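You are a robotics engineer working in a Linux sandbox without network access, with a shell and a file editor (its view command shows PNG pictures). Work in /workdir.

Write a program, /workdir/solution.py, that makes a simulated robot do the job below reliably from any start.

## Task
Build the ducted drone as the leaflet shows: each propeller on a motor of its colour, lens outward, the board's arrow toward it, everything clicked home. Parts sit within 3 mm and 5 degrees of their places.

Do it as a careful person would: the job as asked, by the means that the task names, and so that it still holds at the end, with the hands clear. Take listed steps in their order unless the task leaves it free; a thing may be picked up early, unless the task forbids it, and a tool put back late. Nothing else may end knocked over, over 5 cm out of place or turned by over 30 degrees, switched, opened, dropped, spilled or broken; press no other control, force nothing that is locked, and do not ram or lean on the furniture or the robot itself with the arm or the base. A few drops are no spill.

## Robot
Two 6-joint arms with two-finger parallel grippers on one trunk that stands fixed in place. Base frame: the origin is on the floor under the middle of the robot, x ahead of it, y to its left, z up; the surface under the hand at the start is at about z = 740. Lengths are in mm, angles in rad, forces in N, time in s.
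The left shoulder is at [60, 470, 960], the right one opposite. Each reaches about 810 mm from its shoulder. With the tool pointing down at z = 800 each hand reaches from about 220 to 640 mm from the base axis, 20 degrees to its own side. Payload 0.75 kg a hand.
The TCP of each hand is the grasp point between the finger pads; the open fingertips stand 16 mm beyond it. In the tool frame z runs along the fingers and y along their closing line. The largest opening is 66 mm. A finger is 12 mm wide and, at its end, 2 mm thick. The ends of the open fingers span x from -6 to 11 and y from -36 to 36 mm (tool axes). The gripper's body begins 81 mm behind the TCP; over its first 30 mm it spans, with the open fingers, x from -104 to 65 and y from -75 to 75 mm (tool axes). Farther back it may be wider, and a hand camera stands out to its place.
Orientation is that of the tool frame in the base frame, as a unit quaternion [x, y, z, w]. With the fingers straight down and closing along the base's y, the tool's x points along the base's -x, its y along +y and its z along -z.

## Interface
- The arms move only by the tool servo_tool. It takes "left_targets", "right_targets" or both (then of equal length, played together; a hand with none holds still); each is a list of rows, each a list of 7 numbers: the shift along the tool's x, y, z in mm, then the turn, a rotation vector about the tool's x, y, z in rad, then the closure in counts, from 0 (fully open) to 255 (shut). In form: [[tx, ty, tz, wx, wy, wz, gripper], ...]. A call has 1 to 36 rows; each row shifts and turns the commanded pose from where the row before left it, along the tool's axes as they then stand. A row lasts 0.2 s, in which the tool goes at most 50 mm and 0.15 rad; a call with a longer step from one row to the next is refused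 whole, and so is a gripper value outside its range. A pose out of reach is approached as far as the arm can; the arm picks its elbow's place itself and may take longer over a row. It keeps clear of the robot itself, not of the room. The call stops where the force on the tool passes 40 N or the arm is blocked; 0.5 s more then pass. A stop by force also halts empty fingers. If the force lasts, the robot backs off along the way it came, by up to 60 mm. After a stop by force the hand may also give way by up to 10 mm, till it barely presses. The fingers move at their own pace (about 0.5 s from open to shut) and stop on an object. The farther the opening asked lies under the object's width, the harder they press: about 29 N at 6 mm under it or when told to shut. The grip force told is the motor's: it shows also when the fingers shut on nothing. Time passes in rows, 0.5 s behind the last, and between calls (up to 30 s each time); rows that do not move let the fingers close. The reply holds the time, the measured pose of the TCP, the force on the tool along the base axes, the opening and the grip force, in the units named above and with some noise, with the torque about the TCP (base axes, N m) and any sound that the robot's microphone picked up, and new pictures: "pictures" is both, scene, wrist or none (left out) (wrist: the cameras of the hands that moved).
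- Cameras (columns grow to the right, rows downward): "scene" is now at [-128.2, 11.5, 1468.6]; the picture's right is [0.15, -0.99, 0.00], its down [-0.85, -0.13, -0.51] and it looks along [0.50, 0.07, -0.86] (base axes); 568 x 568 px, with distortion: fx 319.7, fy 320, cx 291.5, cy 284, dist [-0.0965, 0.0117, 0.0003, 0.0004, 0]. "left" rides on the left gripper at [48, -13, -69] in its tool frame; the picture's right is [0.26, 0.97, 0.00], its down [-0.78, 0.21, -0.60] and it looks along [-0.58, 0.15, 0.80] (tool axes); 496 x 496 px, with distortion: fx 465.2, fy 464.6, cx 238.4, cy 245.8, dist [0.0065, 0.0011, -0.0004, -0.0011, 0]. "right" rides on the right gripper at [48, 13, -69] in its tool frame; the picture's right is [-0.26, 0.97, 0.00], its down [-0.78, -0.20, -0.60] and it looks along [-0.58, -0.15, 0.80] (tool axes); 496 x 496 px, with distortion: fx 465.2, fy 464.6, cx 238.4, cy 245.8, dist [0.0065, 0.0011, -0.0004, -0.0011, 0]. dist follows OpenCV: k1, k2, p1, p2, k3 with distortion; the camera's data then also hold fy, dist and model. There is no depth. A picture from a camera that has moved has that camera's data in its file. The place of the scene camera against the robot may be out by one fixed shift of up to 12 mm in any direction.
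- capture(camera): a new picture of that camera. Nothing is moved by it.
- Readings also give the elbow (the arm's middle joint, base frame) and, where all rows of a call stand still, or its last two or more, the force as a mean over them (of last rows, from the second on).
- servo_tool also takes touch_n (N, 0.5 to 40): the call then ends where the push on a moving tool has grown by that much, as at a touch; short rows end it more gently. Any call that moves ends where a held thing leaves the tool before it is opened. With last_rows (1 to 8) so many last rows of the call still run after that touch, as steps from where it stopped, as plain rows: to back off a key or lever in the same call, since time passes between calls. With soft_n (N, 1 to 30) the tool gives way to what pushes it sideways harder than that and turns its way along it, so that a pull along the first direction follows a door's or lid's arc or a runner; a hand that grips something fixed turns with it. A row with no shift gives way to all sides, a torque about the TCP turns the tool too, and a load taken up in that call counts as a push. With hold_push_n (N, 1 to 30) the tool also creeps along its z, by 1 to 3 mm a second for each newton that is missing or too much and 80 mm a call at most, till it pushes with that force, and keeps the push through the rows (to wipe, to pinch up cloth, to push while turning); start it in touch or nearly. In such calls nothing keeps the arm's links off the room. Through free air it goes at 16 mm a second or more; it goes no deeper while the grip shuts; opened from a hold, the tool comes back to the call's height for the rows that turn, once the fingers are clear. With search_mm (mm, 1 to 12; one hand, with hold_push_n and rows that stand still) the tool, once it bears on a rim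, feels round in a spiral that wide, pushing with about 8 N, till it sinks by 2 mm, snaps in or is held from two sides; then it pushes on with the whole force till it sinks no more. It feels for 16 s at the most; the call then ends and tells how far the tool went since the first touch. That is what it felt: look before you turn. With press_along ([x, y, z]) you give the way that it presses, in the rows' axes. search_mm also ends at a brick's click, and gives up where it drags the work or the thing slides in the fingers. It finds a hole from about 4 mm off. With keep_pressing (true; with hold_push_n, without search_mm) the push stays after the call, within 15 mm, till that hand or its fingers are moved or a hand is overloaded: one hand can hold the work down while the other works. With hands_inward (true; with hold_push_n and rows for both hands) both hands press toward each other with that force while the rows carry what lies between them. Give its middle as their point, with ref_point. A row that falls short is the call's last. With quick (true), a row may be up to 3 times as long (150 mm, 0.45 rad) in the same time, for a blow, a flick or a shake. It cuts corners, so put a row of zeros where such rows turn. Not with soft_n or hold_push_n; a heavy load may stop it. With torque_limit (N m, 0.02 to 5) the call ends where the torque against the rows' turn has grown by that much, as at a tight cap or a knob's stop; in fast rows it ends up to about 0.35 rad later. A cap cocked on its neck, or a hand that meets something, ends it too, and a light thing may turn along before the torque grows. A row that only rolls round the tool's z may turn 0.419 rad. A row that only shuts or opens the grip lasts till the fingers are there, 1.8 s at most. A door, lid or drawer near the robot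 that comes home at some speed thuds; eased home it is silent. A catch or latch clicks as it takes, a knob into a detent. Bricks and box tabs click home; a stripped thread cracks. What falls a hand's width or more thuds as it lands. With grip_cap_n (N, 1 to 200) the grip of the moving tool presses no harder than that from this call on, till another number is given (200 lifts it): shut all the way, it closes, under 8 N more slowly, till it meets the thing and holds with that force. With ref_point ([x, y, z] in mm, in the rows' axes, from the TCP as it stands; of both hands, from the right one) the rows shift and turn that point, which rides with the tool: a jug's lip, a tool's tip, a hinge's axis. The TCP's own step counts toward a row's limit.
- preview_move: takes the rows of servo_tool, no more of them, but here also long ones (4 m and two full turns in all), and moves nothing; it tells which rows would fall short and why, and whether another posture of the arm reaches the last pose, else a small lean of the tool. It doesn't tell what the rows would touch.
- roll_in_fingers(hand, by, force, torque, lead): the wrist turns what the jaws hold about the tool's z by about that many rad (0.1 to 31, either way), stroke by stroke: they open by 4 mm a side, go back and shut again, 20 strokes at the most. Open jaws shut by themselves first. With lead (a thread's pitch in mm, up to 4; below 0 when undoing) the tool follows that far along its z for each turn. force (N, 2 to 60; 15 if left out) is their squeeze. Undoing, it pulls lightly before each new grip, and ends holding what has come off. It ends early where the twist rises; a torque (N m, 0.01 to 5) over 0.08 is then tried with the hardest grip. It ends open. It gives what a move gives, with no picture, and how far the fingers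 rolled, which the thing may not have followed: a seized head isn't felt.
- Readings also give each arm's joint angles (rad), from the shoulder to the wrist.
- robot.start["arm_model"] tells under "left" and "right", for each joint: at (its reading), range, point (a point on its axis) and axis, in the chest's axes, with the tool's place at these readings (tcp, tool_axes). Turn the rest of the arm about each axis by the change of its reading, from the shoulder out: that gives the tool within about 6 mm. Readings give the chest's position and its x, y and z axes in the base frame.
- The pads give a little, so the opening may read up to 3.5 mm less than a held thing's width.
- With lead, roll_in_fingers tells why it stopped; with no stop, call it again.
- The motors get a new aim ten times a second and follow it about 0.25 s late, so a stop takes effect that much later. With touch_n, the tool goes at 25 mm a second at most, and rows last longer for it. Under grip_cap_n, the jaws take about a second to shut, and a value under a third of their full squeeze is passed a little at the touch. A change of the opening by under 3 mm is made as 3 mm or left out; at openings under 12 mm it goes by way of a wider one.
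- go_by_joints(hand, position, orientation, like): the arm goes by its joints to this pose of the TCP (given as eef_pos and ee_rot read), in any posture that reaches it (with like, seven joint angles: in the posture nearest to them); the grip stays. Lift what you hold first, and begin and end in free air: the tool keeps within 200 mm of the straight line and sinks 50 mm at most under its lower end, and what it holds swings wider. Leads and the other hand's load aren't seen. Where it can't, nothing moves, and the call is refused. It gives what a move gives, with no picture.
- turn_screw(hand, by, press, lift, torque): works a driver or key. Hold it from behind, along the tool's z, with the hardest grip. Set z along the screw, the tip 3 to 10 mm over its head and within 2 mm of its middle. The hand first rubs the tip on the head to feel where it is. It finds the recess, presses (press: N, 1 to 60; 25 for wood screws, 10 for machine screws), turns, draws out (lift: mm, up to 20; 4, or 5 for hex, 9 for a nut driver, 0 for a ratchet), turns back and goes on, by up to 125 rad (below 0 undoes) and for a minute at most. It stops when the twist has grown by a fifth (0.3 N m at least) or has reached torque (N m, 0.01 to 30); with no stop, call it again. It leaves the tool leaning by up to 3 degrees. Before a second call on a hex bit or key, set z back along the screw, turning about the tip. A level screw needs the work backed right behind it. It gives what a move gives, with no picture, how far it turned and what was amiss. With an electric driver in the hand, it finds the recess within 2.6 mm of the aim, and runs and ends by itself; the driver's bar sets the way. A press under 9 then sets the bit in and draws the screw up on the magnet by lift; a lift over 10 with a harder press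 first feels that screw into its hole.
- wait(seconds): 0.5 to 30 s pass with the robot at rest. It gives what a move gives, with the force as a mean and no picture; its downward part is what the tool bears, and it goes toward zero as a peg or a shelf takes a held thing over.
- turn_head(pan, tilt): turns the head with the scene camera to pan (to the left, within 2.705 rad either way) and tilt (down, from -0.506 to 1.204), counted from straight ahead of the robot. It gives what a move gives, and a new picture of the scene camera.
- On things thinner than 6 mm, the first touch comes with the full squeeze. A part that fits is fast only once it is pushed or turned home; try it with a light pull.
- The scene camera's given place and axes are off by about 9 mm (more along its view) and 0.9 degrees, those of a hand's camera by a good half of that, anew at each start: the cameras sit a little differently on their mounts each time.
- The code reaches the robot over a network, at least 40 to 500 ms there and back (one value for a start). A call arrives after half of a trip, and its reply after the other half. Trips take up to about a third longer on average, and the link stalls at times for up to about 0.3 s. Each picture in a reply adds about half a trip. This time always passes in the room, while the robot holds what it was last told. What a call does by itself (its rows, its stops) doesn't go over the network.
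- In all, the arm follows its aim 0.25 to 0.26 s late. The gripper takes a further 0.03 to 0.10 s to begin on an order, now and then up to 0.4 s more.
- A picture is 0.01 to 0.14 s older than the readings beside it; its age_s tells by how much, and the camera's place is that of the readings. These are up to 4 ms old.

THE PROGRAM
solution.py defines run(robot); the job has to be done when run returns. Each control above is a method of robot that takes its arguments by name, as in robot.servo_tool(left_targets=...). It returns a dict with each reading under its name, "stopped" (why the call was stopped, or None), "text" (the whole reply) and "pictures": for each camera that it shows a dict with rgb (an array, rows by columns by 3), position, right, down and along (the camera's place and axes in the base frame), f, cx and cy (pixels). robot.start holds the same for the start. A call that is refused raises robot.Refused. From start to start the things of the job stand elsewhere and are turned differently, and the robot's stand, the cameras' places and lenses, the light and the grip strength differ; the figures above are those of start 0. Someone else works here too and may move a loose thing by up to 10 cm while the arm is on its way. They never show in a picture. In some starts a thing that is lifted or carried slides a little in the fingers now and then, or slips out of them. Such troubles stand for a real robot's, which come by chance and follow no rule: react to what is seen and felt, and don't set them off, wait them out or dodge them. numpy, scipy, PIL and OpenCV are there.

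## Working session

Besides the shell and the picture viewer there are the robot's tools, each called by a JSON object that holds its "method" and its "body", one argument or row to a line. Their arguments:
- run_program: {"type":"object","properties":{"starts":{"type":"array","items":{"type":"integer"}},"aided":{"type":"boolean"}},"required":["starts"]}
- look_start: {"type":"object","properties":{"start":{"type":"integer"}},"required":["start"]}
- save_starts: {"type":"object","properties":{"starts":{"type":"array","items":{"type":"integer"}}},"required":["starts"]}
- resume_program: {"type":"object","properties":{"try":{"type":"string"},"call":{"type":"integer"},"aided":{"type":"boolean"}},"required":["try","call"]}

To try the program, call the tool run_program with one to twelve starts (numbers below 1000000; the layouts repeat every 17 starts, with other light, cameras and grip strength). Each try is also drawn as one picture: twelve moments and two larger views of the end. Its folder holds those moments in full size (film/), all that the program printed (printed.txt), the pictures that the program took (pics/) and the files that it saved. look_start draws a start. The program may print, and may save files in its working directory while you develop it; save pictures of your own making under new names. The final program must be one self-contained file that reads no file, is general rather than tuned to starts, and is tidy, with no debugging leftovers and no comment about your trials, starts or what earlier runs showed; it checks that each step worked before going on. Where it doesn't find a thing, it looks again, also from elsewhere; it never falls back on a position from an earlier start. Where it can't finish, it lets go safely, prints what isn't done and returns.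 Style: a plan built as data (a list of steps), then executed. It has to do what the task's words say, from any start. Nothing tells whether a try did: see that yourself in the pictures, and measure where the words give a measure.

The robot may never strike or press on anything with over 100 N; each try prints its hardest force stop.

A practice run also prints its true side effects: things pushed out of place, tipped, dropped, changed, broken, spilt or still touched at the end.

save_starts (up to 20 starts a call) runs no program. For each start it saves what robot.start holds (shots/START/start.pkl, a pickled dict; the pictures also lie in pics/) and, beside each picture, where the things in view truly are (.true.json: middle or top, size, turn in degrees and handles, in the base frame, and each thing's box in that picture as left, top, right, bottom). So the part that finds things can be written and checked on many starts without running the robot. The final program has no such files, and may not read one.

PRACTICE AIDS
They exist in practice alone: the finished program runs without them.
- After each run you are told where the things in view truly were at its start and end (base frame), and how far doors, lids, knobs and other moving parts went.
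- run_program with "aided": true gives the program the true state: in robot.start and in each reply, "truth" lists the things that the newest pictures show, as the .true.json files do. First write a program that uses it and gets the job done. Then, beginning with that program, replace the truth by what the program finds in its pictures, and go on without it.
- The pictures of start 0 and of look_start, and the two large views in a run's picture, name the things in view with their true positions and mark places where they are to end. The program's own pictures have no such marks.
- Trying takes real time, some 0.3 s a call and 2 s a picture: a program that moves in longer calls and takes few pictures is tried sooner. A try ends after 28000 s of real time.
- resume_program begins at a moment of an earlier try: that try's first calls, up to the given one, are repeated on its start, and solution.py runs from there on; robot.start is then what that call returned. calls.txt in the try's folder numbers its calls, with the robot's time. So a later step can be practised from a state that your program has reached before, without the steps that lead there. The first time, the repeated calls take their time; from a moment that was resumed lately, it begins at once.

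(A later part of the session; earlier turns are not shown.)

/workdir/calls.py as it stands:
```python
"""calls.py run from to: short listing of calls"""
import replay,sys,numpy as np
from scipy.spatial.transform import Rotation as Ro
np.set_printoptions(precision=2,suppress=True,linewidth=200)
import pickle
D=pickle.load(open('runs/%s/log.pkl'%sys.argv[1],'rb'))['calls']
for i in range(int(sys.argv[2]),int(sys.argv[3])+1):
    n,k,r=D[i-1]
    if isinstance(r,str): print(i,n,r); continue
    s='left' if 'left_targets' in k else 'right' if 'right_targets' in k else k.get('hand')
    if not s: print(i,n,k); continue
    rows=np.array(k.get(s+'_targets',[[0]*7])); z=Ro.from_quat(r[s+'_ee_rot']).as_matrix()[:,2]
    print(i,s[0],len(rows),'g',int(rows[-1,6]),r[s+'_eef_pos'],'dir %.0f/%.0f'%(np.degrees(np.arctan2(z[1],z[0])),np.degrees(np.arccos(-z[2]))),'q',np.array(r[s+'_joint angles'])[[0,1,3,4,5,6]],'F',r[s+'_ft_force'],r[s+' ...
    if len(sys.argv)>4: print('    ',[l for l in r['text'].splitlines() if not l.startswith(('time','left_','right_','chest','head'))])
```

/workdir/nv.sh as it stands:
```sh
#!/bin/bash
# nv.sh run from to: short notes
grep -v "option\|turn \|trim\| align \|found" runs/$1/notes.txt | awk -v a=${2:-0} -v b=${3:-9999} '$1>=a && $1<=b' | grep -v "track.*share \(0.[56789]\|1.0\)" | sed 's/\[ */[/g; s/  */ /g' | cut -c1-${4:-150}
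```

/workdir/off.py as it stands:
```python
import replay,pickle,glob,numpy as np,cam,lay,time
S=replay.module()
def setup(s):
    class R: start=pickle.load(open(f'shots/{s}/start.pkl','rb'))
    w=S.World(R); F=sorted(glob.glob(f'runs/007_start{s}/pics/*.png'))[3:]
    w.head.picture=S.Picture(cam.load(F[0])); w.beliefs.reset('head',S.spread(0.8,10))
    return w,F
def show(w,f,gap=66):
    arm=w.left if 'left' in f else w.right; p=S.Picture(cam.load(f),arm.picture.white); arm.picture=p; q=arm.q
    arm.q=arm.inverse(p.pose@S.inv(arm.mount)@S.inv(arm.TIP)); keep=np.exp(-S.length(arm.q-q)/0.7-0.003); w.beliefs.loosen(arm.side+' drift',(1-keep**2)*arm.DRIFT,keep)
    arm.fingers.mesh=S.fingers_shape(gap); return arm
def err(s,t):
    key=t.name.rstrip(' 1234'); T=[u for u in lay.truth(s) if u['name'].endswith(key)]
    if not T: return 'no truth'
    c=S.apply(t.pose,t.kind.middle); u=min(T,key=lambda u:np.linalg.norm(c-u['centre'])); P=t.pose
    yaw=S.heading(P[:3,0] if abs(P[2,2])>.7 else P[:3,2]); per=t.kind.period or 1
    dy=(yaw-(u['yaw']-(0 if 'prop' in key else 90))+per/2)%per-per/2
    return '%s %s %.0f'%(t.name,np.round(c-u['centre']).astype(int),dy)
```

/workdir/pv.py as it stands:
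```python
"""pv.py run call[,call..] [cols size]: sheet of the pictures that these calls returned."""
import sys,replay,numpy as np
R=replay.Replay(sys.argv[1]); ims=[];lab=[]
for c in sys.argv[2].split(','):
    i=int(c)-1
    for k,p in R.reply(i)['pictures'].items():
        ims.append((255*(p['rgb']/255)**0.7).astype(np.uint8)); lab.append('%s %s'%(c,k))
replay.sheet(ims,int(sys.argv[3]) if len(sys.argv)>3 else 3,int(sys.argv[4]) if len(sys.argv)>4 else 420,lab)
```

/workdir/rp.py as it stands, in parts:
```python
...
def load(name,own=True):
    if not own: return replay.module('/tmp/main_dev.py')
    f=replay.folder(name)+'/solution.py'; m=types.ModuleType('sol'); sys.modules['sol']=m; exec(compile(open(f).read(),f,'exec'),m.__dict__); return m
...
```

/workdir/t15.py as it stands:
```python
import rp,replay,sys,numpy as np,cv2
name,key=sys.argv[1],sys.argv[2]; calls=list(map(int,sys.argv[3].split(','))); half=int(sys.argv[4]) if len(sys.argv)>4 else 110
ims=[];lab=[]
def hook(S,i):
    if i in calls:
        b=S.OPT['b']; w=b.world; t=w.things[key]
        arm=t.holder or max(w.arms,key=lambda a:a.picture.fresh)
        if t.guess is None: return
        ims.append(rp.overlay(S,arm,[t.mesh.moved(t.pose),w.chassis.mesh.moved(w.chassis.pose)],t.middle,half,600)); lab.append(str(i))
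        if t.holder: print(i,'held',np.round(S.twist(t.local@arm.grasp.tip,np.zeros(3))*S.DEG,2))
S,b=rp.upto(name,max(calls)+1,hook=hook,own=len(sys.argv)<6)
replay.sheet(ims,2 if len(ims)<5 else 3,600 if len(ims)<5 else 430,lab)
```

```bash
cd /workdir && ./nv.sh 016_start18 372 420 150; python calls.py 016_start18 373 395 | cut -c1-200; grep -n "pink propeller 2" runs/016_start18/notes.txt | head -3
```

```text
372 went to 15.20 [-0.51 0.25 0.4 -4.29 -0.9 12.58] [-4.9 6.5 0.7]
376 went to 4.20 [0.68 0.18 0.07 -0.34 0.55 2. ] [-3.4 6.5 0.8]
377 went to 0.00 [0.1 -0.06 0.27 -0.26 -0.32 1.62] [5.6 -5.4 1.3]
378 pressed 11 [317.91 98.13 779.91] [2.8 -2.2 13.5] 57.20
379 pressed 17 [317.62 98.37 779.47] [1.5 -1.1 23.1] 56.90
380 pressed 23 [317.6 98.37 779.44] [4.3 -4. 32. ] 56.90
388 pressed 11 [315.39 99.66 790.53] [1. 0.5 21.6] 0.00
389 pressed 17 [315.32 99.75 790.53] [3.3 -4.2 25.9] 0.00
390 pressed 23 [315.27 99.77 790.48] [5.9 -8.7 32.7] 0.00
393 checked [-2.09 0.67 0.05 0.26 -0.28 1.22]
393 SETBACK the battery did not click 
401 pressed 11 [318.3 98.02 790.45] [1.9 -1.9 18.1] 0.00
402 pressed 17 [318.25 98.06 790.44] [0.3 -0.4 23.4] 0.00
403 pressed 23 [318.35 98.17 790.31] [4.9 -8.2 31.6] 0.00
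406 checked [-2.19 0.83 -0.25 0.28 -0.29 1.24]
406 SETBACK the battery did not click 
414 pressed 11 [318.15 98.54 790.49] [3.3 -5.4 19. ] 0.00
415 pressed 17 [318.12 98.56 790.36] [4. -6. 23.9] 0.00
416 pressed 23 [318.06 98.71 790.33] [7.5 -10.8 28.8] 0.00
417 pressed 29 [318. 98.86 790.31] [6.4 -9.3 35.3] 0.00
420 checked [-2.44 1. -0.46 -0.17 -0.48 1.2 ]
420 SETBACK the battery did not click 
373 l 3 g 255 [321.5, 87.5, 807.1] dir 132/9 q [0.96 0.69 1.41 0.02 1.21 0.21] F [-0.9, -0.1, 1.0] 56.9 
374 l 3 g 255 [321.0, 88.3, 807.4] dir 132/10 q [0.96 0.69 1.41 0.02 1.22 0.21] F [-2.6, 2.4, 0.0] 56.9 
375 l 1 g 255 [321.0, 88.3, 807.4] dir 132/10 q [0.96 0.69 1.41 0.02 1.22 0.21] F [-1.9, 3.0, 0.1] 56.9 
376 l 5 g 255 [319.1, 89.9, 796.2] dir 131/11 q [0.96 0.71 1.4  0.02 1.22 0.22] F [-3.4, 6.5, 0.8] 56.9 
377 l 4 g 255 [319.4, 89.5, 795.8] dir 130/10 q [0.96 0.71 1.41 0.02 1.2  0.23] F [5.6, -5.4, 1.3] 56.9 
378 l 5 g 255 [319.4, 89.8, 795.2] dir 130/10 q [0.96 0.71 1.42 0.02 1.2  0.23] F [2.8, -2.2, 13.5] 57.2 
379 l 5 g 255 [319.1, 90.1, 794.8] dir 130/10 q [0.96 0.7  1.42 0.02 1.19 0.23] F [1.5, -1.1, 23.1] 56.9 
380 l 5 g 255 [319.0, 90.2, 794.9] dir 130/10 q [0.96 0.7  1.43 0.02 1.18 0.23] F [4.3, -4.0, 32.0] 56.9 
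381 l 1 g 255 [319.0, 90.2, 795.1] dir 130/10 q [0.96 0.7  1.43 0.02 1.18 0.23] F [0.0, 1.6, 1.3] 56.9 
382 l 3 g 0 [318.5, 89.7, 795.0] dir 131/10 q [0.97 0.7  1.43 0.02 1.18 0.23] F [2.2, -2.1, -0.8] 66.0 
383 l 7 g 0 [317.7, 89.9, 822.4] dir 131/10 q [0.97 0.65 1.42 0.02 1.24 0.24] F [-1.6, 1.8, -5.0] 66.0 
384 l 12 g 0 [315.8, 89.8, 852.7] dir -36/1 q [ 0.98  0.49  1.59 -0.01  1.06  0.  ] F [0.9, -1.6, 2.5] 66.0 
385 l 7 g 251 [314.7, 90.2, 823.9] dir -60/2 q [ 0.98  0.52  1.64  0.    0.95 -0.01] F [1.1, -2.0, 3.0] 0.0 
386 l 3 g 251 [316.5, 92.3, 822.6] dir -43/2 q [ 0.98  0.53  1.64 -0.01  0.95 -0.  ] F [1.7, -0.9, 1.4] 0.0 
387 l 8 g 251 [314.2, 92.8, 807.2] dir -53/1 q [ 0.98  0.55  1.65 -0.    0.92 -0.  ] F [-3.4, 6.0, 9.8] 0.0 
388 l 5 g 251 [314.3, 92.9, 807.1] dir -57/1 q [ 0.98  0.55  1.65  0.    0.91 -0.01] F [1.0, 0.5, 21.6] 0.0 
389 l 5 g 251 [314.2, 93.0, 807.1] dir -55/2 q [ 0.98  0.55  1.66  0.    0.91 -0.01] F [3.3, -4.2, 25.9] 0.0 
390 l 5 g 251 [314.1, 93.1, 807.1] dir -59/2 q [ 0.98  0.55  1.67  0.    0.9  -0.01] F [5.9, -8.7, 32.7] 0.0 
391 l 1 g 251 [313.8, 93.3, 807.5] dir -66/2 q [ 0.98  0.55  1.67  0.01  0.9  -0.01] F [-0.2, -0.1, -1.6] 0.0 
392 l 3 g 178 [313.1, 92.8, 807.2] dir -71/2 q [ 0.98  0.55  1.67  0.01  0.9  -0.01] F [2.2, -1.8, 0.7] 20.0 
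393 l 7 g 178 [312.6, 93.6, 836.1] dir -61/2 q [ 0.98  0.49  1.65  0.01  0.97 -0.01] F [-0.6, 0.5, -4.5] 20.0 
394 r 1 g 97 [291.9, -511.5, 1004.9] dir -93/4 q [-0.12 -0.39  2.15 -0.07  1.38 -0.13] F [-0.2, -0.9, -0.1] 41.1 
395 r 3 g 97 [291.6, -511.1, 1004.9] dir -94/4 q [-0.12 -0.39  2.15 -0.07  1.38 -0.13] F [-1.6, -0.2, -1.1] 41.1 
100: 11      option right pink propeller 2 share 0.89 hits 103 odd 1.1 blur 21/5 [-0.87 -1.01  2.48 -0.13 -1.28 -4.45] (288.6 -189.4 754.1) yaw 84.1 tilt 1.0
101: 11      option right pink propeller 2 share 0.90 hits 103 odd 2.0 blur 21/5 [-1.17  1.7  -3.53 -3.19 -2.86 -5.49] (288.4 -189.7 754.5) yaw 84.0 tilt 0.9
102: 11      option right pink propeller 2 share 0.91 hits 107 odd 3.3 blur 21/5 [-0.52 -3.97  8.49  1.31  0.14 -4.42] (288.4 -189.7 754.6) yaw 84.0 tilt 1.1
```

```bash
cd /workdir && cat calls.py; cat runs/016_start18/printed.txt | tail -30 | cut -c1-1500; python - <<'E'
import pickle
L=pickle.load(open('/workdir/runs/016_start18/log.pkl','rb'))
print(type(L),len(L))
for i,c in enumerate(L):
    r=c[2]
    if r and r.get('heard'): print(i+1,c[0],r['heard'])
E
grep "STEP\|SETBACK" runs/016_start18/notes.txt | cut -c1-120
```

```text
"""calls.py run from to: short listing of calls"""
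import replay,sys,numpy as np
from scipy.spatial.transform import Rotation as Ro
np.set_printoptions(precision=2,suppress=True,linewidth=200)
import pickle
D=pickle.load(open('runs/%s/log.pkl'%sys.argv[1],'rb'))['calls']
for i in range(int(sys.argv[2]),int(sys.argv[3])+1):
    n,k,r=D[i-1]
    if isinstance(r,str): print(i,n,r); continue
    s='left' if 'left_targets' in k else 'right' if 'right_targets' in k else k.get('hand')
    if not s: print(i,n,k); continue
    rows=np.array(k.get(s+'_targets',[[0]*7])); z=Ro.from_quat(r[s+'_ee_rot']).as_matrix()[:,2]
    print(i,s[0],len(rows),'g',int(rows[-1,6]),r[s+'_eef_pos'],'dir %.0f/%.0f'%(np.degrees(np.arctan2(z[1],z[0])),np.degrees(np.arccos(-z[2]))),'q',np.array(r[s+'_joint angles'])[[0,1,3,4,5,6]],'F',r[s+'_ft_force'],r[s+'_grip_width'],r['stopped'] or '')
    if len(sys.argv)>4: print('    ',[l for l in r['text'].splitlines() if not l.startswith(('time','left_','right_','chest','head'))])
342 Setback on the way to fit the battery: the right arm was stopped: stopped in row 12 (right hand): the held thing left the tool; the commanded pose is now the measured one
393 Setback on the way to fit the battery: the battery did not click
406 Setback on the way to fit the battery: the battery did not click
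420 Setback on the way to fit the battery: the battery did not click
434 Setback on the way to fit the battery: the battery did not click
449 Setback on the way to fit the battery: the battery did not click
463 Setback on the way to fit the battery: the battery did not click
477 Setback on the way to fit the battery: the battery did not click
Not done: fit the battery
<class 'dict'> 2
  0 STEP look over the table time 0
 12 STEP slide the chassis within easy reach time 57
 24 STEP fit the flight board time 92
 48 STEP fit the nose camera time 153
 66 STEP fit the canopy time 212
 81 STEP fit the antenna time 257
112 STEP fit pink propeller 1 time 342
129 STEP fit green propeller 1 time 382
143 STEP fit green propeller 2 time 421
161 STEP fit pink propeller 2 time 471
208 STEP fit duct 1 time 574
241 STEP fit duct 2 time 658
271 STEP fit duct 3 time 759
297 STEP fit duct 4 time 849
332 STEP fit the battery time 1138
342 SETBACK the right arm was stopped: stopped in row 12 (right hand): the held thing left the tool; the commanded pose 
393 SETBACK the battery did not click 
406 SETBACK the battery did not click 
420 SETBACK the battery did not click 
434 SETBACK the battery did not click 
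449 SETBACK the battery did not click 
463 SETBACK the battery did not click 
477 SETBACK the battery did not click 
477 STEP clear the hands time 1488Traceback (most recent call last):
  File "<stdin>", line 6, in <module>
AttributeError: 'str' object has no attribute 'get'
```

```bash
cd /workdir && cat > heard.py <<'E'
import pickle,sys
for run in sys.argv[1:]:
    L=pickle.load(open('/workdir/runs/%s/log.pkl'%run,'rb'))['calls']
    print(run,[(i+1,r['heard']) for i,(n,k,r) in enumerate(L) if not isinstance(r,str) and r.get('heard')])
E
python heard.py 016_start18 016_start17; ./nv.sh 016_start18 161 208 150; python pv.py 016_start18 371,376,380,383,393,208
```

```text
016_start18 [(63, 'snap'), (78, 'snap'), (109, 'snap'), (126, 'snap'), (140, 'snap'), (158, 'snap'), (205, 'snap'), (206, 'pop'), (238, 'snap'), (268, 'snap'), (294, 'snap'), (329, 'snap')]
016_start17 [(64, 'snap'), (84, 'snap'), (110, 'snap'), (134, 'snap'), (150, 'snap'), (168, 'snap'), (187, 'snap'), (214, 'snap'), (244, 'snap'), (276, 'snap'), (306, 'snap'), (331, 'snap')]
161 checked [-1.24 -0.05 -0. 0.2 0.04 0.2 ]
161 STEP fit pink propeller 2 time 471
161 taking pink propeller 2 35.73 right
168 grip pink propeller 2 gap 8.60 off [0.11 0.02 0.52 -0.63 -0.83 1.35]
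171 went to 35.00 [-0.75 0.32 0.53 -1.53 1.18 28.23] [0.5 4. 2.9]
172 went to 15.00 [-0.74 -0.88 -0.01 3.05 -2.71 13.12] [-1.5 -1.1 1.1]
186 went to 4.00 [0.84 0.93 0.48 -1.22 -0.26 5.46] [-2.6 -4.5 3.8]
187 went to 0.00 [-0.05 -0.37 0.07 1.68 -1.05 4.16] [0.9 0.7 7.4]
188 went to 0.00 [-0.67 -1.86 0.45 2.02 -1.21 4.13] [0.8 4.1 10.5]
189 went to 0.00 [0.01 -0.2 0.53 2.25 -1.2 4.72] [-1.9 -7.5 6.9]
191 went to 15.00 [-0.27 -0.04 -0.21 1.43 -2.6 6.54] [5.8 14.7 -3.6]
202 went to 4.00 [-0.53 0.15 -0.29 -0.13 0.05 2.47] [1.3 4.9 2.1]
203 went to 0.00 [-0.67 -0.73 0.15 0.62 -0.05 0.76] [-5.9 -12.9 7.5]
204 pressed 11 [315.81 173.91 762.6 ] [-2.1 -6.5 16. ] 8.60
205 TEXT heard: snap
205 pressed 17 [315.87 173.58 762.04] [5.2 12.9 23.4] 8.60
206 TEXT heard: pop
208 checked [-1.08 -0.62 -0.01 0.8 -0.26 0.43]
208 STEP fit duct 1 time 574
208 taking duct 1 0.30 left
```

View /workdir/v/m.png

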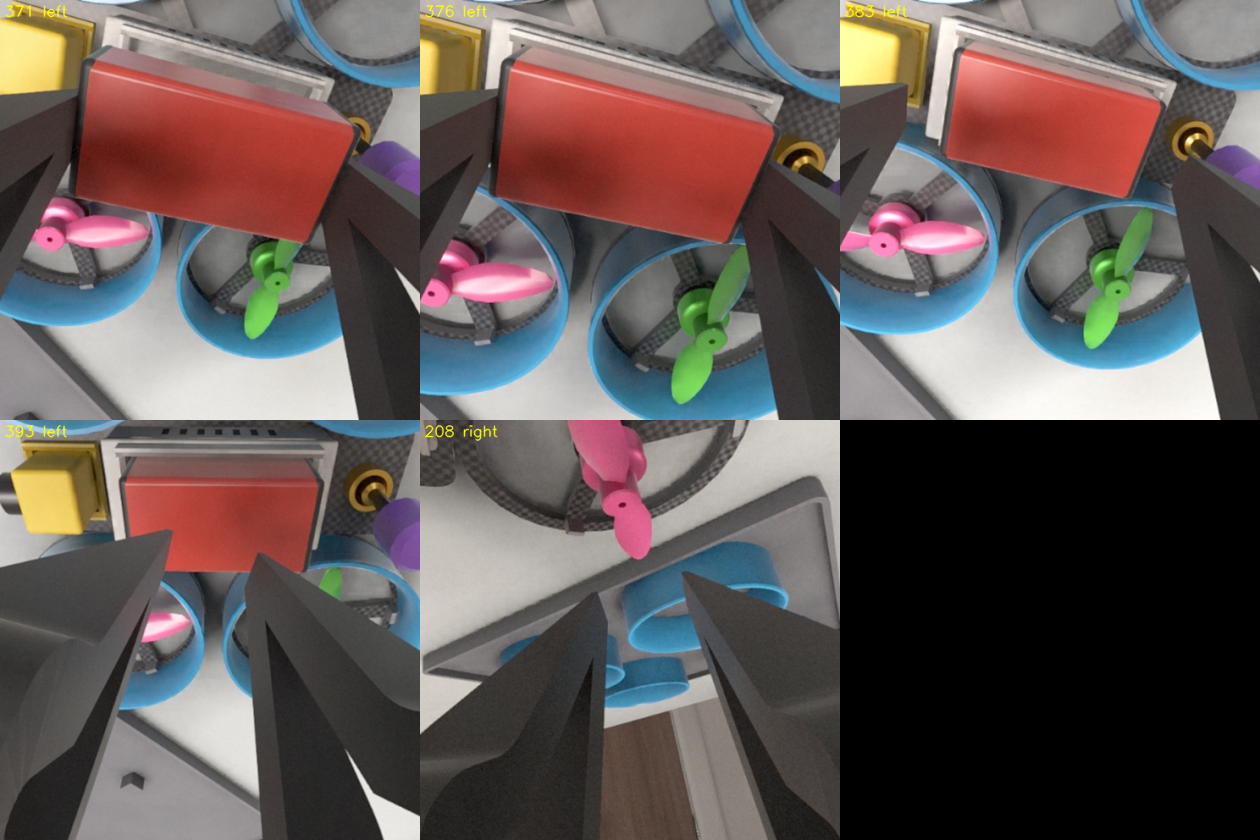

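```bash
cd /workdir && python heard.py $(ls runs | grep "^01[2346]") | grep -v "^[^ ]* \[\(([0-9]*, 'snap')\(, \)*\)*\]$" | sed "s/([0-9]*, 'snap'),* *//g"
```

```text
Traceback (most recent call last):
  File "/workdir/heard.py", line 3, in <module>
    L=pickle.load(open('/workdir/runs/%s/log.pkl'%run,'rb'))['calls']
                  ~~~~^^^^^^^^^^^^^^^^^^^^^^^^^^^^^^^^^^^^^
FileNotFoundError: [Errno 2] No such file or directory: '/workdir/runs/013_start8/log.pkl'
```

```bash
cd /workdir && python heard.py $(ls runs/01[23456]*/log.pkl | cut -d/ -f2) | grep -v "^[^ ]* \[\(([0-9]*, 'snap')\(, \)*\)*\]$" | sed "s/([0-9]*, 'snap'),* *//g"; ./nv.sh 016_start32 55 90 170; grep -n "canopy" runs/016_start32/notes.txt | grep "found\|track" | sed 's/\[ */[/g; s/  */ /g' | cut -c1-170 | tail -12
```

```text
015_start11 [(73, 'thud')]
016_start18 [(206, 'pop'), ]
 55 grip nose camera gap 20.70 off [-0.23 -0.29 -0.11 -1.12 -0.28 0.32]
 58 went to 33.20 [-0.13 -0.09 -0.01 -1.99 0.46 31.75] [1.3 0.2 1.8]
 59 went to 13.20 [-0.2 -0.15 -0.15 1.32 -0.15 12.33] [-3.5 -7.1 1.3]
 62 went to 2.20 [0.06 0.88 -0.19 -0.57 0.74 0.62] [-4.7 -6.6 2.7]
 63 went to 0.00 [-0.36 -0.21 0.2 0.37 0.31 0.41] [4.1 8.2 -2.1]
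 64 pressed 11 [378.08 57.09 761.59] [2.4 7.5 12.9] 20.70
 65 TEXT heard: snap
 65 pressed 17 [377.59 56.45 760.81] [1.3 4.7 14.6] 20.70
 68 checked [-0.11 0.67 0.64 -0.61 0.21 -1.31]
 68 STEP fit the canopy time 233
 72 taking canopy inf None
 72 prepare canopy inf None
 73 SETBACK no hand can take the canopy 
 77 taking canopy inf None
 77 prepare canopy inf None
 78 track right canopy share 0.00 hits 0 odd 0.0 blur 0/0 [0. 0. 0. 0. -0. -0.] (643.6 -216.3 764.5) yaw 102.1 tilt 178.8
 78 track right canopy share 0.00 hits 0 odd 0.0 blur 0/0 [0. 0. 0. 0. -0. -0.] (643.6 -216.3 764.5) yaw 102.1 tilt 178.8
 78 track right canopy share 0.00 hits 0 odd 0.0 blur 11/3 [-0. -0. 0. 0.01 -0. -0. ] (643.6 -216.3 764.5) yaw 102.1 tilt 178.8
 78 track right canopy share 0.23 hits 84 odd 12.6 blur 42/17 [-1.16 -7.33 6.54 2.59 -28.47 -30.68] (601.6 -213.8 763.9) yaw 92.2 tilt 178.1
 78 SETBACK the canopy is not where it was 
544: 97 track right canopy share 0.94 hits 67 odd 2.6 blur 4/1 [-0.54 -0.02 -0.63 -0.19 -0.56 2.06] (630.3 -139.4 764.1) yaw 101.2 tilt 178.8
545: 97 track right canopy share 1.00 hits 72 odd 1.5 blur 0/0 [-0.33 -0.07 -0.3 0.03 -0.26 1.49] (630.9 -138.8 764.1) yaw 101.2 tilt 178.6
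550:102 track right canopy share 1.00 hits 72 odd 1.0 blur 0/0 [-0.09 0.03 -0.18 -0.03 -0.27 1.07] (631.3 -138.6 763.9) yaw 101.3 tilt 178.6
551:102 track right canopy share 1.00 hits 75 odd 0.6 blur 0/0 [0.01 0.03 -0.1 0.01 -0.18 0.79] (631.6 -138.4 763.9) yaw 101.4 tilt 178.6
556:107 track right canopy share 1.00 hits 70 odd 0.6 blur 0/0 [-0.02 0.04 -0.1 0. -0.04 0.84] (632.0 -138.2 763.8) yaw 101.4 tilt 178.6
557:107 track right canopy share 1.00 hits 73 odd 0.5 blur 0/0 [-0. 0.06 -0.07 0.03 -0.09 0.68] (632.1 -138.0 763.8) yaw 101.5 tilt 178.7
562:112 track right canopy share 1.00 hits 71 odd 0.2 blur 0/0 [-0.03 0. -0.03 -0.02 0.01 0.46] (632.2 -138.0 763.9) yaw 101.5 tilt 178.7
563:112 track right canopy share 1.00 hits 76 odd 0.2 blur 0/0 [-0.01 0.03 -0.04 0.01 -0.03 0.39] (632.3 -138.0 763.8) yaw 101.6 tilt 178.7
568:117 track right canopy share 1.00 hits 73 odd 0.4 blur 0/0 [-0.08 0.07 -0.06 -0.1 -0.21 0.21] (632.1 -138.1 763.8) yaw 101.6 tilt 178.6
569:117 track right canopy share 1.00 hits 72 odd 0.2 blur 0/0 [-0.08 0.06 -0.04 -0.04 -0.1 0.19] (632.2 -138.0 763.8) yaw 101.6 tilt 178.7
574:122 track right canopy share 1.00 hits 72 odd 0.3 blur 0/0 [-0.09 -0.02 -0.03 0.13 -0.15 0.23] (632.2 -137.8 763.7) yaw 101.6 tilt 178.6
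575:122 track right canopy share 1.00 hits 73 odd 0.2 blur 0/0 [-0.08 0. -0.04 0.08 -0.1 0.26] (632.3 -137.8 763.7) yaw 101.7 tilt 178.6
```

```bash
cd /workdir && grep -n "canopy" runs/016_start32/notes.txt | sed 's/\[ */[/g; s/  */ /g' | cut -c1-170 | head -40; cat shots/15/pics/*scene*.true.json 2>/dev/null | python -c "
import json,sys
d=json.load(sys.stdin)
for t in (d if isinstance(d,list) else d.get('things',d)): 
    if 'canopy' in str(t): print(t)
"; python t15.py 016_start32 canopy 73,78,87,97 120
```

```text
62: 7 option right canopy share 0.16 hits 27 odd 28.8 blur 33/11 [-0.04 -1.2 2.39 44.38 -2.54 -3.27] (533.3 -131.0 746.2) yaw -2.6 tilt 0.5
63: 7 option right canopy share 0.28 hits 84 odd 0.3 blur 35/21 [-0.07 1.52 -1.74 1.78 1.58 0.9 ] (552.6 -192.1 745.2) yaw 92.3 tilt 0.2
64: 7 option right canopy share 0.14 hits 14 odd 0.2 blur 26/15 [-0.14 0.2 -0.21 0.1 2.44 1.51] (626.5 -209.0 740.3) yaw 174.3 tilt 0.1
65: 7 option right canopy share 0.00 hits 1 odd 0.1 blur 23/3 [0.02 -0.26 0.31 -1.84 -1.12 -0.8 ] (559.0 -199.2 771.2) yaw 41.6 tilt 180.0
66: 7 option right canopy share 0.00 hits 0 odd 0.0 blur 23/3 [0. -0. 0. -0.01 0.01 0.01] (560.9 -197.9 771.2) yaw -138.0 tilt 180.0
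67: 7 option right canopy share 0.00 hits 1 odd 0.1 blur 36/7 [0.01 -0.17 0.19 -1.72 -0.76 -0.53] (557.8 -199.8 771.2) yaw -132.3 tilt 180.0
68: 7 option right canopy share 0.00 hits 1 odd 0.0 blur 36/5 [0.01 -0.12 0.14 -1.18 -0.52 -0.36] (557.6 -199.3 771.2) yaw 47.8 tilt 180.0
69: 7 option right canopy share 0.00 hits 1 odd 0.0 blur 35/7 [0. -0.04 0.05 -0.79 -0.08 -0.05] (559.1 -201.4 771.2) yaw 53.9 tilt 180.0
70: 7 option right canopy share 0.00 hits 17 odd 0.7 blur 27/5 [-0.02 2.32 -2.98 4.3 1.44 0.94] (622.7 -181.1 766.3) yaw -8.2 tilt 179.9
71: 7 option right canopy share 0.12 hits 18 odd 1.3 blur 27/5 [0.02 3.58 -4.73 3.35 2.16 1.45] (623.6 -182.1 766.3) yaw 173.9 tilt 180.0
72: 7 option right canopy share 0.00 hits 16 odd 0.6 blur 29/3 [-0.02 -1.9 2.65 -4.12 3. 2.12] (622.9 -215.6 766.3) yaw 176.7 tilt 179.9
73: 7 option right canopy share 0.00 hits 0 odd 5.3 blur 29/3 [0.11 1.33 -1.82 0.07 0.51 4.52] (622.4 -208.4 762.9) yaw 2.2 tilt 179.9
74: 7 option right canopy share 0.00 hits 28 odd 0.4 blur 29/3 [-0. -2.16 3. -1.29 1.48 1.01] (621.0 -209.8 766.3) yaw 2.3 tilt 179.9
75: 7 option right canopy share 0.00 hits 22 odd 0.1 blur 20/1 [-0.03 -0.59 0.88 1.56 1.46 0.84] (728.0 -242.4 766.4) yaw -1.1 tilt 179.9
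80: 8 option right canopy share 0.00 hits 0 odd 0.0 blur 0/0 [0. -0. 0. -0. -0. -0.] (390.2 -131.3 766.2) yaw -174.0 tilt 180.0
81: 8 option right canopy share 0.00 hits 0 odd 0.0 blur 0/0 [0. -0. 0. -0. -0. 0.] (390.2 -131.3 766.2) yaw 6.0 tilt 180.0
82: 8 option right canopy share 0.00 hits 0 odd 0.0 blur 0/0 [0. 0. 0. -0. -0. 0.] (393.2 -129.4 766.2) yaw 180.0 tilt 180.0
83: 8 option right canopy share 0.00 hits 0 odd 0.0 blur 0/0 [0. -0. 0. -0. -0. 0.] (389.3 -131.9 766.2) yaw -168.0 tilt 180.0
84: 8 option right canopy share 0.00 hits 0 odd 0.0 blur 0/0 [0. -0. -0. -0. -0. 0.] (389.3 -131.9 766.2) yaw 12.0 tilt 180.0
85: 8 option right canopy share 0.12 hits 13 odd 1.1 blur 19/3 [0.05 -0.3 0.72 -3.7 -5.74 -2.12] (603.1 -84.3 766.0) yaw -131.7 tilt 180.0
86: 8 option right canopy share 0.25 hits 10 odd 0.5 blur 19/5 [-0.07 0.47 -1.03 -2.66 -3.73 -1.37] (603.2 -86.2 766.1) yaw -138.0 tilt 180.0
87: 8 option right canopy share 0.12 hits 12 odd 0.5 blur 19/5 [-0.01 0.04 -0.06 -3.26 -3.72 -1.34] (601.4 -87.7 766.1) yaw 41.0 tilt 180.0
88: 8 option right canopy share 0.12 hits 13 odd 0.9 blur 19/3 [0.06 -0.58 1.32 -3.15 -4.92 -1.81] (603.8 -83.8 766.0) yaw 47.7 tilt 180.0
89: 8 option right canopy share 0.00 hits 14 odd 0.3 blur 19/3 [0.12 -0.9 2.17 -2.78 1.53 0.74] (639.0 -59.1 766.3) yaw 177.6 tilt 179.9
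90: 8 option right canopy share 0.00 hits 3 odd 0.1 blur 24/3 [-0.03 0.24 -0.52 -2.07 -0.77 -0.21] (513.3 -130.0 766.2) yaw 174.4 tilt 180.0
91: 8 option right canopy share 0.00 hits 3 odd 0.1 blur 24/3 [-0.03 0.22 -0.5 -2.01 -0.69 -0.18] (513.3 -129.9 766.2) yaw -5.7 tilt 180.0
93: 9 option right canopy share 0.00 hits 0 odd 47.7 blur 29/11 [7.62 -1.07 -0.53 0.23 -32.31 -20.49] (253.8 -160.2 745.0) yaw -0.3 tilt 7.7
94: 9 option right canopy share 0.08 hits 9 odd 0.8 blur 19/3 [0.06 -0.05 0.63 6.24 -0.53 -1.14] (359.1 -385.6 740.5) yaw 15.8 tilt 0.2
95: 9 option right canopy share 0.00 hits 8 odd 0.1 blur 17/3 [0.06 -0.22 0.29 -1.27 -0.93 -0.2 ] (217.7 -411.6 739.9) yaw 89.6 tilt 0.1
96: 9 option right canopy share 0.00 hits 16 odd 0.1 blur 17/3 [-0.09 0.47 -1.22 -0.21 -0.34 -0.04] (364.5 -407.9 766.1) yaw -74.0 tilt 179.9
97: 9 option right canopy share 0.00 hits 14 odd 0.5 blur 19/3 [0.11 -0.9 2.48 2.36 2.93 0.39] (347.8 -403.9 767.0) yaw -61.2 tilt 179.8
98: 9 option right canopy share 0.12 hits 19 odd 0.8 blur 19/1 [0.39 -1.82 4.35 -2.7 1.68 1.09] (364.6 -407.8 766.1) yaw -71.7 tilt 179.8
99: 9 option right canopy share 0.00 hits 11 odd 0.7 blur 19/3 [0.34 -1.13 2.45 -3.17 -3.37 -0.03] (363.1 -404.9 765.0) yaw 106.1 tilt 179.8
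100: 9 option right canopy share 0.00 hits 39 odd 3.7 blur 19/3 [0.59 -3.06 6.73 -9.24 -3.78 1.14] (352.7 -407.8 764.1) yaw 93.0 tilt 179.8
102: 10 option right canopy share 0.00 hits 0 odd 0.0 blur 0/0 [0. 0. -0. 0. 0. 0.] (498.3 -127.4 766.2) yaw -168.0 tilt 180.0
103: 10 option right canopy share 0.00 hits 0 odd 0.0 blur 0/0 [-0. -0. 0. -0. -0. 0.] (495.3 -128.4 766.2) yaw 12.0 tilt 180.0
104: 10 option right canopy share 0.00 hits 0 odd 0.0 blur 0/0 [0. 0. 0. -0. -0. 0.] (494.0 -127.6 766.2) yaw -162.0 tilt 180.0
105: 10 option right canopy share 0.00 hits 0 odd 0.0 blur 0/0 [-0. -0. -0. -0. -0. 0.] (494.0 -127.6 766.2) yaw 18.0 tilt 180.0
106: 10 option right canopy share 0.25 hits 1 odd 0.0 blur 25/3 [-0. -0.1 0.14 -0.7 0.78 0.58] (498.2 -89.0 766.2) yaw 101.8 tilt 180.0
107: 10 option right canopy share 0.00 hits 7 odd 0.0 blur 26/3 [0.01 -0.16 0.27 1.9 -0.62 -0.46] (610.4 -91.7 766.2) yaw -157.4 tilt 180.0
{'name': 'canopy', 'centre': [651.0, -228.0, 753.0], 'size': [38.0, 76.0, 26.0], 'yaw': -167.0, 'tilt': 0, 'foot_top_z': [740.0, 766.0], 'box': [336, 219, 359, 234]}
73 Setback on the way to fit the canopy: no hand can take the canopy
78 Setback on the way to fit the canopy: the canopy is not where it was
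97 Setback on the way to fit the canopy: no hand can take the canopy
```

View /workdir/v/m.png

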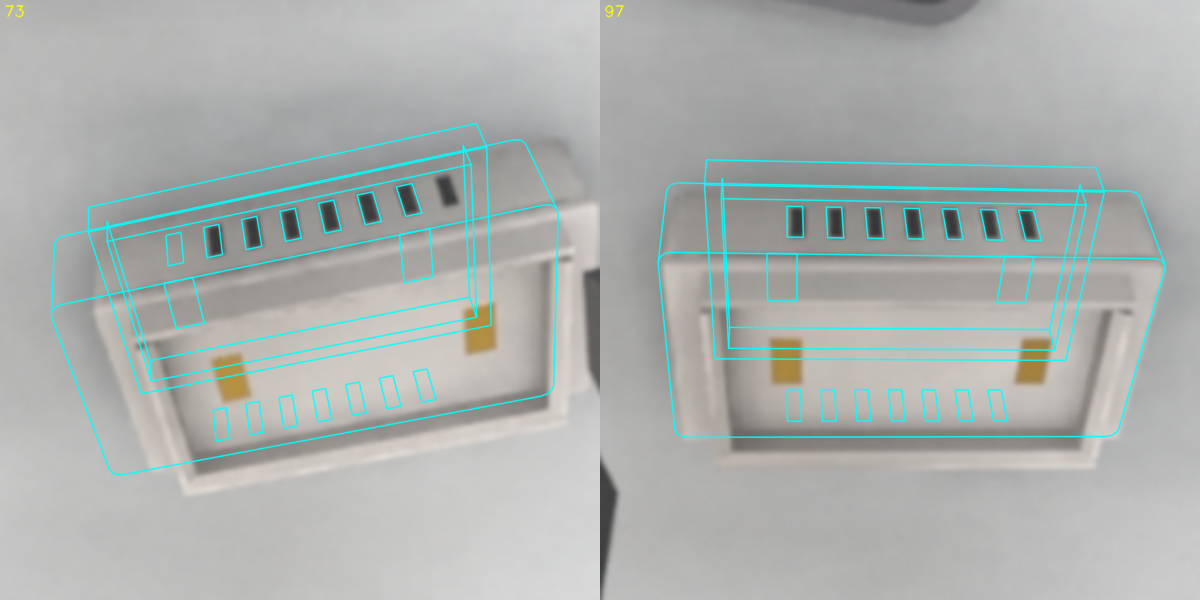

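```bash
cd /workdir && grep "canopy" runs/016_start32/notes.txt | awk '$1>=11 && $1<=97' | sed 's/\[ */[/g; s/  */ /g' | grep -v "share 0.[0-3]" | cut -c1-170 | head -50; cat replay.py; cat s2.py
```

```text
 12 option right canopy share 0.81 hits 26 odd 1.4 blur 30/5 [0.01 3.79 -5.55 -2.39 -0.9 -0.71] (536.7 -380.4 766.2) yaw 0.7 tilt 179.8
 68 STEP fit the canopy time 233
 68 option right canopy share 0.75 hits 11 odd 0.7 blur 25/3 [0.13 -0.26 0.9 0.03 4.72 1.1 ] (337.4 -9.0 766.3) yaw -126.9 tilt 179.9
 68 option right canopy share 1.00 hits 14 odd 1.7 blur 25/3 [0.15 -0.3 0.95 -0.09 7.54 1.77] (336.6 -10.3 766.3) yaw 53.0 tilt 179.9
 68 option right canopy share 0.50 hits 6 odd 0.7 blur 25/5 [-0.31 0.74 -2.95 -3.96 0.93 0.64] (333.9 -12.2 766.2) yaw -128.9 tilt 180.0
 68 option right canopy share 0.50 hits 10 odd 0.8 blur 25/5 [-0.22 0.54 -2.13 -3.93 2.93 1.1 ] (335.0 -10.3 766.2) yaw 50.2 tilt 180.0
 68 option right canopy share 0.62 hits 10 odd 0.3 blur 27/3 [0.26 -0.67 2.81 -0.57 -0.66 -0.11] (294.7 99.3 766.2) yaw 171.1 tilt 180.0
 68 option right canopy share 0.75 hits 14 odd 0.3 blur 27/3 [0.27 -0.75 3.14 -0.63 -0.77 -0.13] (294.7 99.5 766.2) yaw -9.2 tilt 179.9
 68 option right canopy share 0.50 hits 12 odd 4.7 blur 28/3 [-0.82 1.95 -7.94 -1.63 -9.81 -2.23] (295.3 103.2 766.2) yaw 164.2 tilt 180.0
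 72 option right canopy share 0.94 hits 61 odd 3.4 blur 18/3 [-0.43 -2.31 3.99 -6.61 -2.63 0.05] (644.0 -228.3 764.6) yaw 103.4 tilt 179.3
 72 found right canopy share 0.93 hits 63 odd 1.4 blur 18/3 [-0.45 -0.07 0.52 -0.31 0.18 2.02] (644.0 -228.4 764.7) yaw 103.0 tilt 179.5
 72 taking canopy inf None
 72 prepare canopy inf None
 73 track right canopy share 0.53 hits 39 odd 10.3 blur 4/1 [-0.18 -0.25 0.37 3.52 -0.2 0.33] (643.8 -224.9 765.6) yaw 102.5 tilt 179.4
 73 track right canopy share 0.57 hits 42 odd 0.8 blur 0/0 [-0.22 -0.02 -0.02 0.36 -0.08 0.6 ] (644.6 -226.7 765.2) yaw 102.9 tilt 179.2
 73 track right canopy share 0.86 hits 62 odd 16.4 blur 11/3 [-0.61 -0.93 -0.04 11.89 -2.72 1.69] (643.5 -214.9 763.0) yaw 102.2 tilt 178.7
 73 SETBACK no hand can take the canopy 
 77 taking canopy inf None
 77 prepare canopy inf None
 78 SETBACK the canopy is not where it was 
 86 option right canopy share 0.75 hits 6 odd 0.0 blur 29/1 [-0.01 0. -0.06 0.36 0.44 0.32] (541.3 -195.1 771.2) yaw -126.0 tilt 180.0
 86 option right canopy share 0.50 hits 4 odd 0.0 blur 28/1 [0.02 0.05 0.02 0.1 0.03 0.02] (541.9 -194.6 771.2) yaw 54.0 tilt 179.9
 86 option right canopy share 0.55 hits 11 odd 6.3 blur 29/1 [-0.02 0.31 -0.26 -14.97 -3.09 -2.38] (551.9 -226.2 771.2) yaw 42.4 tilt 179.9
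 88 option right canopy share 0.51 hits 22 odd 0.3 blur 12/1 [0.4 -0.48 0.94 -1.89 1.13 0.71] (692.1 -99.1 759.3) yaw 5.5 tilt 90.4
 88 option right canopy share 0.55 hits 22 odd 1.6 blur 12/1 [0.3 2.2 -3.61 6.14 1.06 0.74] (692.8 -100.3 759.2) yaw 2.0 tilt 90.2
 92 option right canopy share 0.40 hits 26 odd 0.6 blur 26/5 [0.01 1.88 -2.77 -2.29 -1.97 -1.56] (489.0 -382.2 766.3) yaw 177.3 tilt 179.8
 92 option right canopy share 0.75 hits 34 odd 0.3 blur 20/3 [0.06 1.32 -1.74 -2.31 0.46 0.2 ] (505.2 -403.4 766.3) yaw 92.2 tilt 179.9
 92 option right canopy share 0.50 hits 32 odd 0.6 blur 21/3 [-0.05 -2.18 2.9 -2.61 1.23 0.88] (505.1 -403.4 766.2) yaw 92.4 tilt 180.0
 95 option right canopy share 0.80 hits 35 odd 0.6 blur 16/3 [-0.14 -1.91 2.15 3.39 -0.39 -0.17] (631.0 -148.5 766.1) yaw 100.0 tilt 179.7
 96 option right canopy share 1.00 hits 63 odd 4.3 blur 16/3 [-0.41 -1.13 0.94 -10.77 -2.16 0.31] (629.7 -139.4 764.7) yaw -78.6 tilt 179.5
 96 option right canopy share 1.00 hits 61 odd 4.1 blur 16/3 [-0.36 -0.97 1.02 -10.74 -2.16 0.17] (629.6 -139.4 764.8) yaw 101.5 tilt 179.6
 96 option right canopy share 1.00 hits 58 odd 3.8 blur 15/3 [-0.32 2.19 -3.79 -9.16 -2.15 0.12] (629.6 -139.6 764.8) yaw -79.2 tilt 179.4
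 96 option right canopy share 1.00 hits 61 odd 3.7 blur 15/3 [-0.27 2.19 -3.62 -9.14 -2.17 0.13] (629.6 -139.6 764.8) yaw 100.6 tilt 179.5
 96 found right canopy share 0.98 hits 60 odd 1.0 blur 16/3 [-0.26 -0.88 0.16 -0.14 0.13 1.6 ] (629.5 -139.7 765.0) yaw 100.8 tilt 179.3
 96 taking canopy inf None
 96 prepare canopy inf None
 97 track right canopy share 0.94 hits 67 odd 2.6 blur 4/1 [-0.54 -0.02 -0.63 -0.19 -0.56 2.06] (630.3 -139.4 764.1) yaw 101.2 tilt 178.8
 97 track right canopy share 1.00 hits 72 odd 1.5 blur 0/0 [-0.33 -0.07 -0.3 0.03 -0.26 1.49] (630.9 -138.8 764.1) yaw 101.2 tilt 178.6
 97 SETBACK no hand can take the canopy 
import glob,pickle,sys,types,cv2,numpy as np,build
def module(main=None):
    m=types.ModuleType('sol'); sys.modules['sol']=m; open('/tmp/sol_dev.py','w').write(build.dev(main)); exec(compile(build.dev(main),'/tmp/sol_dev.py','exec'),m.__dict__); return m
def folder(name): 
    f=glob.glob('runs/%s'%name) or glob.glob('runs/%s*'%name); assert len(f)==1,f; return f[0]
class Done(BaseException): pass
class Replay:
    replay=True
    class Refused(Exception): pass
    def __init__(s,name,stop=None):
        s.dir=folder(name); D=pickle.load(open(s.dir+'/log.pkl','rb')); s.start,s.calls,s.i,s.stop=D['start'],D['calls'],0,stop
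        files=sorted(f for f in glob.glob(s.dir+'/pics/*.png')); n=sum(len(c[2]['pictures']) for c in s.calls if isinstance(c[2],dict)); s.files={}; it=iter(files[len(files)-n:])
        for i,c in enumerate(s.calls):
            if isinstance(c[2],dict):
                for k in sorted(c[2]['pictures']): s.files[i,k]=next(it); assert k in s.files[i,k]
    def reply(s,i):
        rep=s.calls[i][2]
        if isinstance(rep,str): raise s.Refused(rep)
        return dict(rep,pictures={k:dict(p,rgb=cv2.imread(s.files[i,k])[:,:,::-1].copy()) for k,p in rep['pictures'].items()})
    def __getattr__(s,name):
        def call(**kw):
            if s.i>=len(s.calls) or s.i==s.stop: raise Done()
            n,k,rep=s.calls[s.i]
            if n!=name or set(k)!=set(kw) or k.get('pictures')!=kw.get('pictures'): print('replay diverges at call',s.i+1,n,name); raise Done()
            s.i+=1; return s.reply(s.i-1)
        return call
def drawn(entries,scale=2,crop=True):
    out=[]
    for n,name,tag,o,off,share in entries:
        p=o.picture; c=(o.pixels.min(0)+o.pixels.max(0))/2; h=int(np.clip(np.ptp(o.pixels,axis=0).max()*0.62+8,30,p.size[0]//2)) if crop else p.size[0]//2
        x0,y0=np.clip((c-h).astype(int),0,p.size-2*h); k=600/(2*h)
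        img=cv2.resize(np.clip(255*(p.rgb[y0:y0+2*h,x0:x0+2*h]/255)**0.75,0,255).astype(np.uint8),(600,600),interpolation=cv2.INTER_CUBIC)
        P=lambda q: tuple(np.round(((q-(x0,y0)+0.5)*k-0.5)*16).astype(int))
        for q,nr,f in zip(o.pixels,o.normals,off):
            if np.isfinite(f): cv2.line(img,P(q),P(q+f*nr),(255,255,0),1,cv2.LINE_AA,4)
            cv2.circle(img,P(q),24,(0,255,255) if np.isfinite(f) else (255,0,0),-1,cv2.LINE_AA,4)
        cv2.putText(img,'%d %s %.2f'%(n,name,share),(4,24),0,0.9,(255,255,0),2); out.append(img)
    return out
def sheet(ims,cols=4,size=380,labels=None,out='v/m.png'):
    import dev; dev.sheet(ims,out,cols,size,labels)
from off import *
import sys
S.OPT['draw']=True
for s in map(int,sys.argv[1:]):
    w,F=setup(s); t0=time.time(); o=[]; H=w.head
    for a in w.arms: w.track(a,a.fingers,())
    for n,y in (('parts tray',-250),('duct tray',310),('chassis',30),('duct 1',310),('duct 2',310),('duct 3',310),('duct 4',310)):
        t=w.things[n]; ok=w.search(H,t,w.spots(H,t,np.array([450,y,740]))); o.append(err(s,t)+' %.2f'%S.DEBUG['result'].share if ok else n+' MISSING')
    w.measure_edge(); print(s,'%.1fs'%(time.time()-t0),' | '.join(o),np.array(w.edge))
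    for f in [f for f in F if 'right' in f][-2:]:
        arm=show(w,f); o=[]; t0=time.time(); o.append(str(w.track(arm,w.trays[0],())))
        for t in w.things.values():
            if t.guess is None:
                ok=w.search(arm,t,w.spots(arm,t,w.trays[0].middle)[:3])
                if ok: o.append(err(s,t)+' %.2f'%S.DEBUG['result'].share)
        print('    %.1fs'%(time.time()-t0),' | '.join(o))
```

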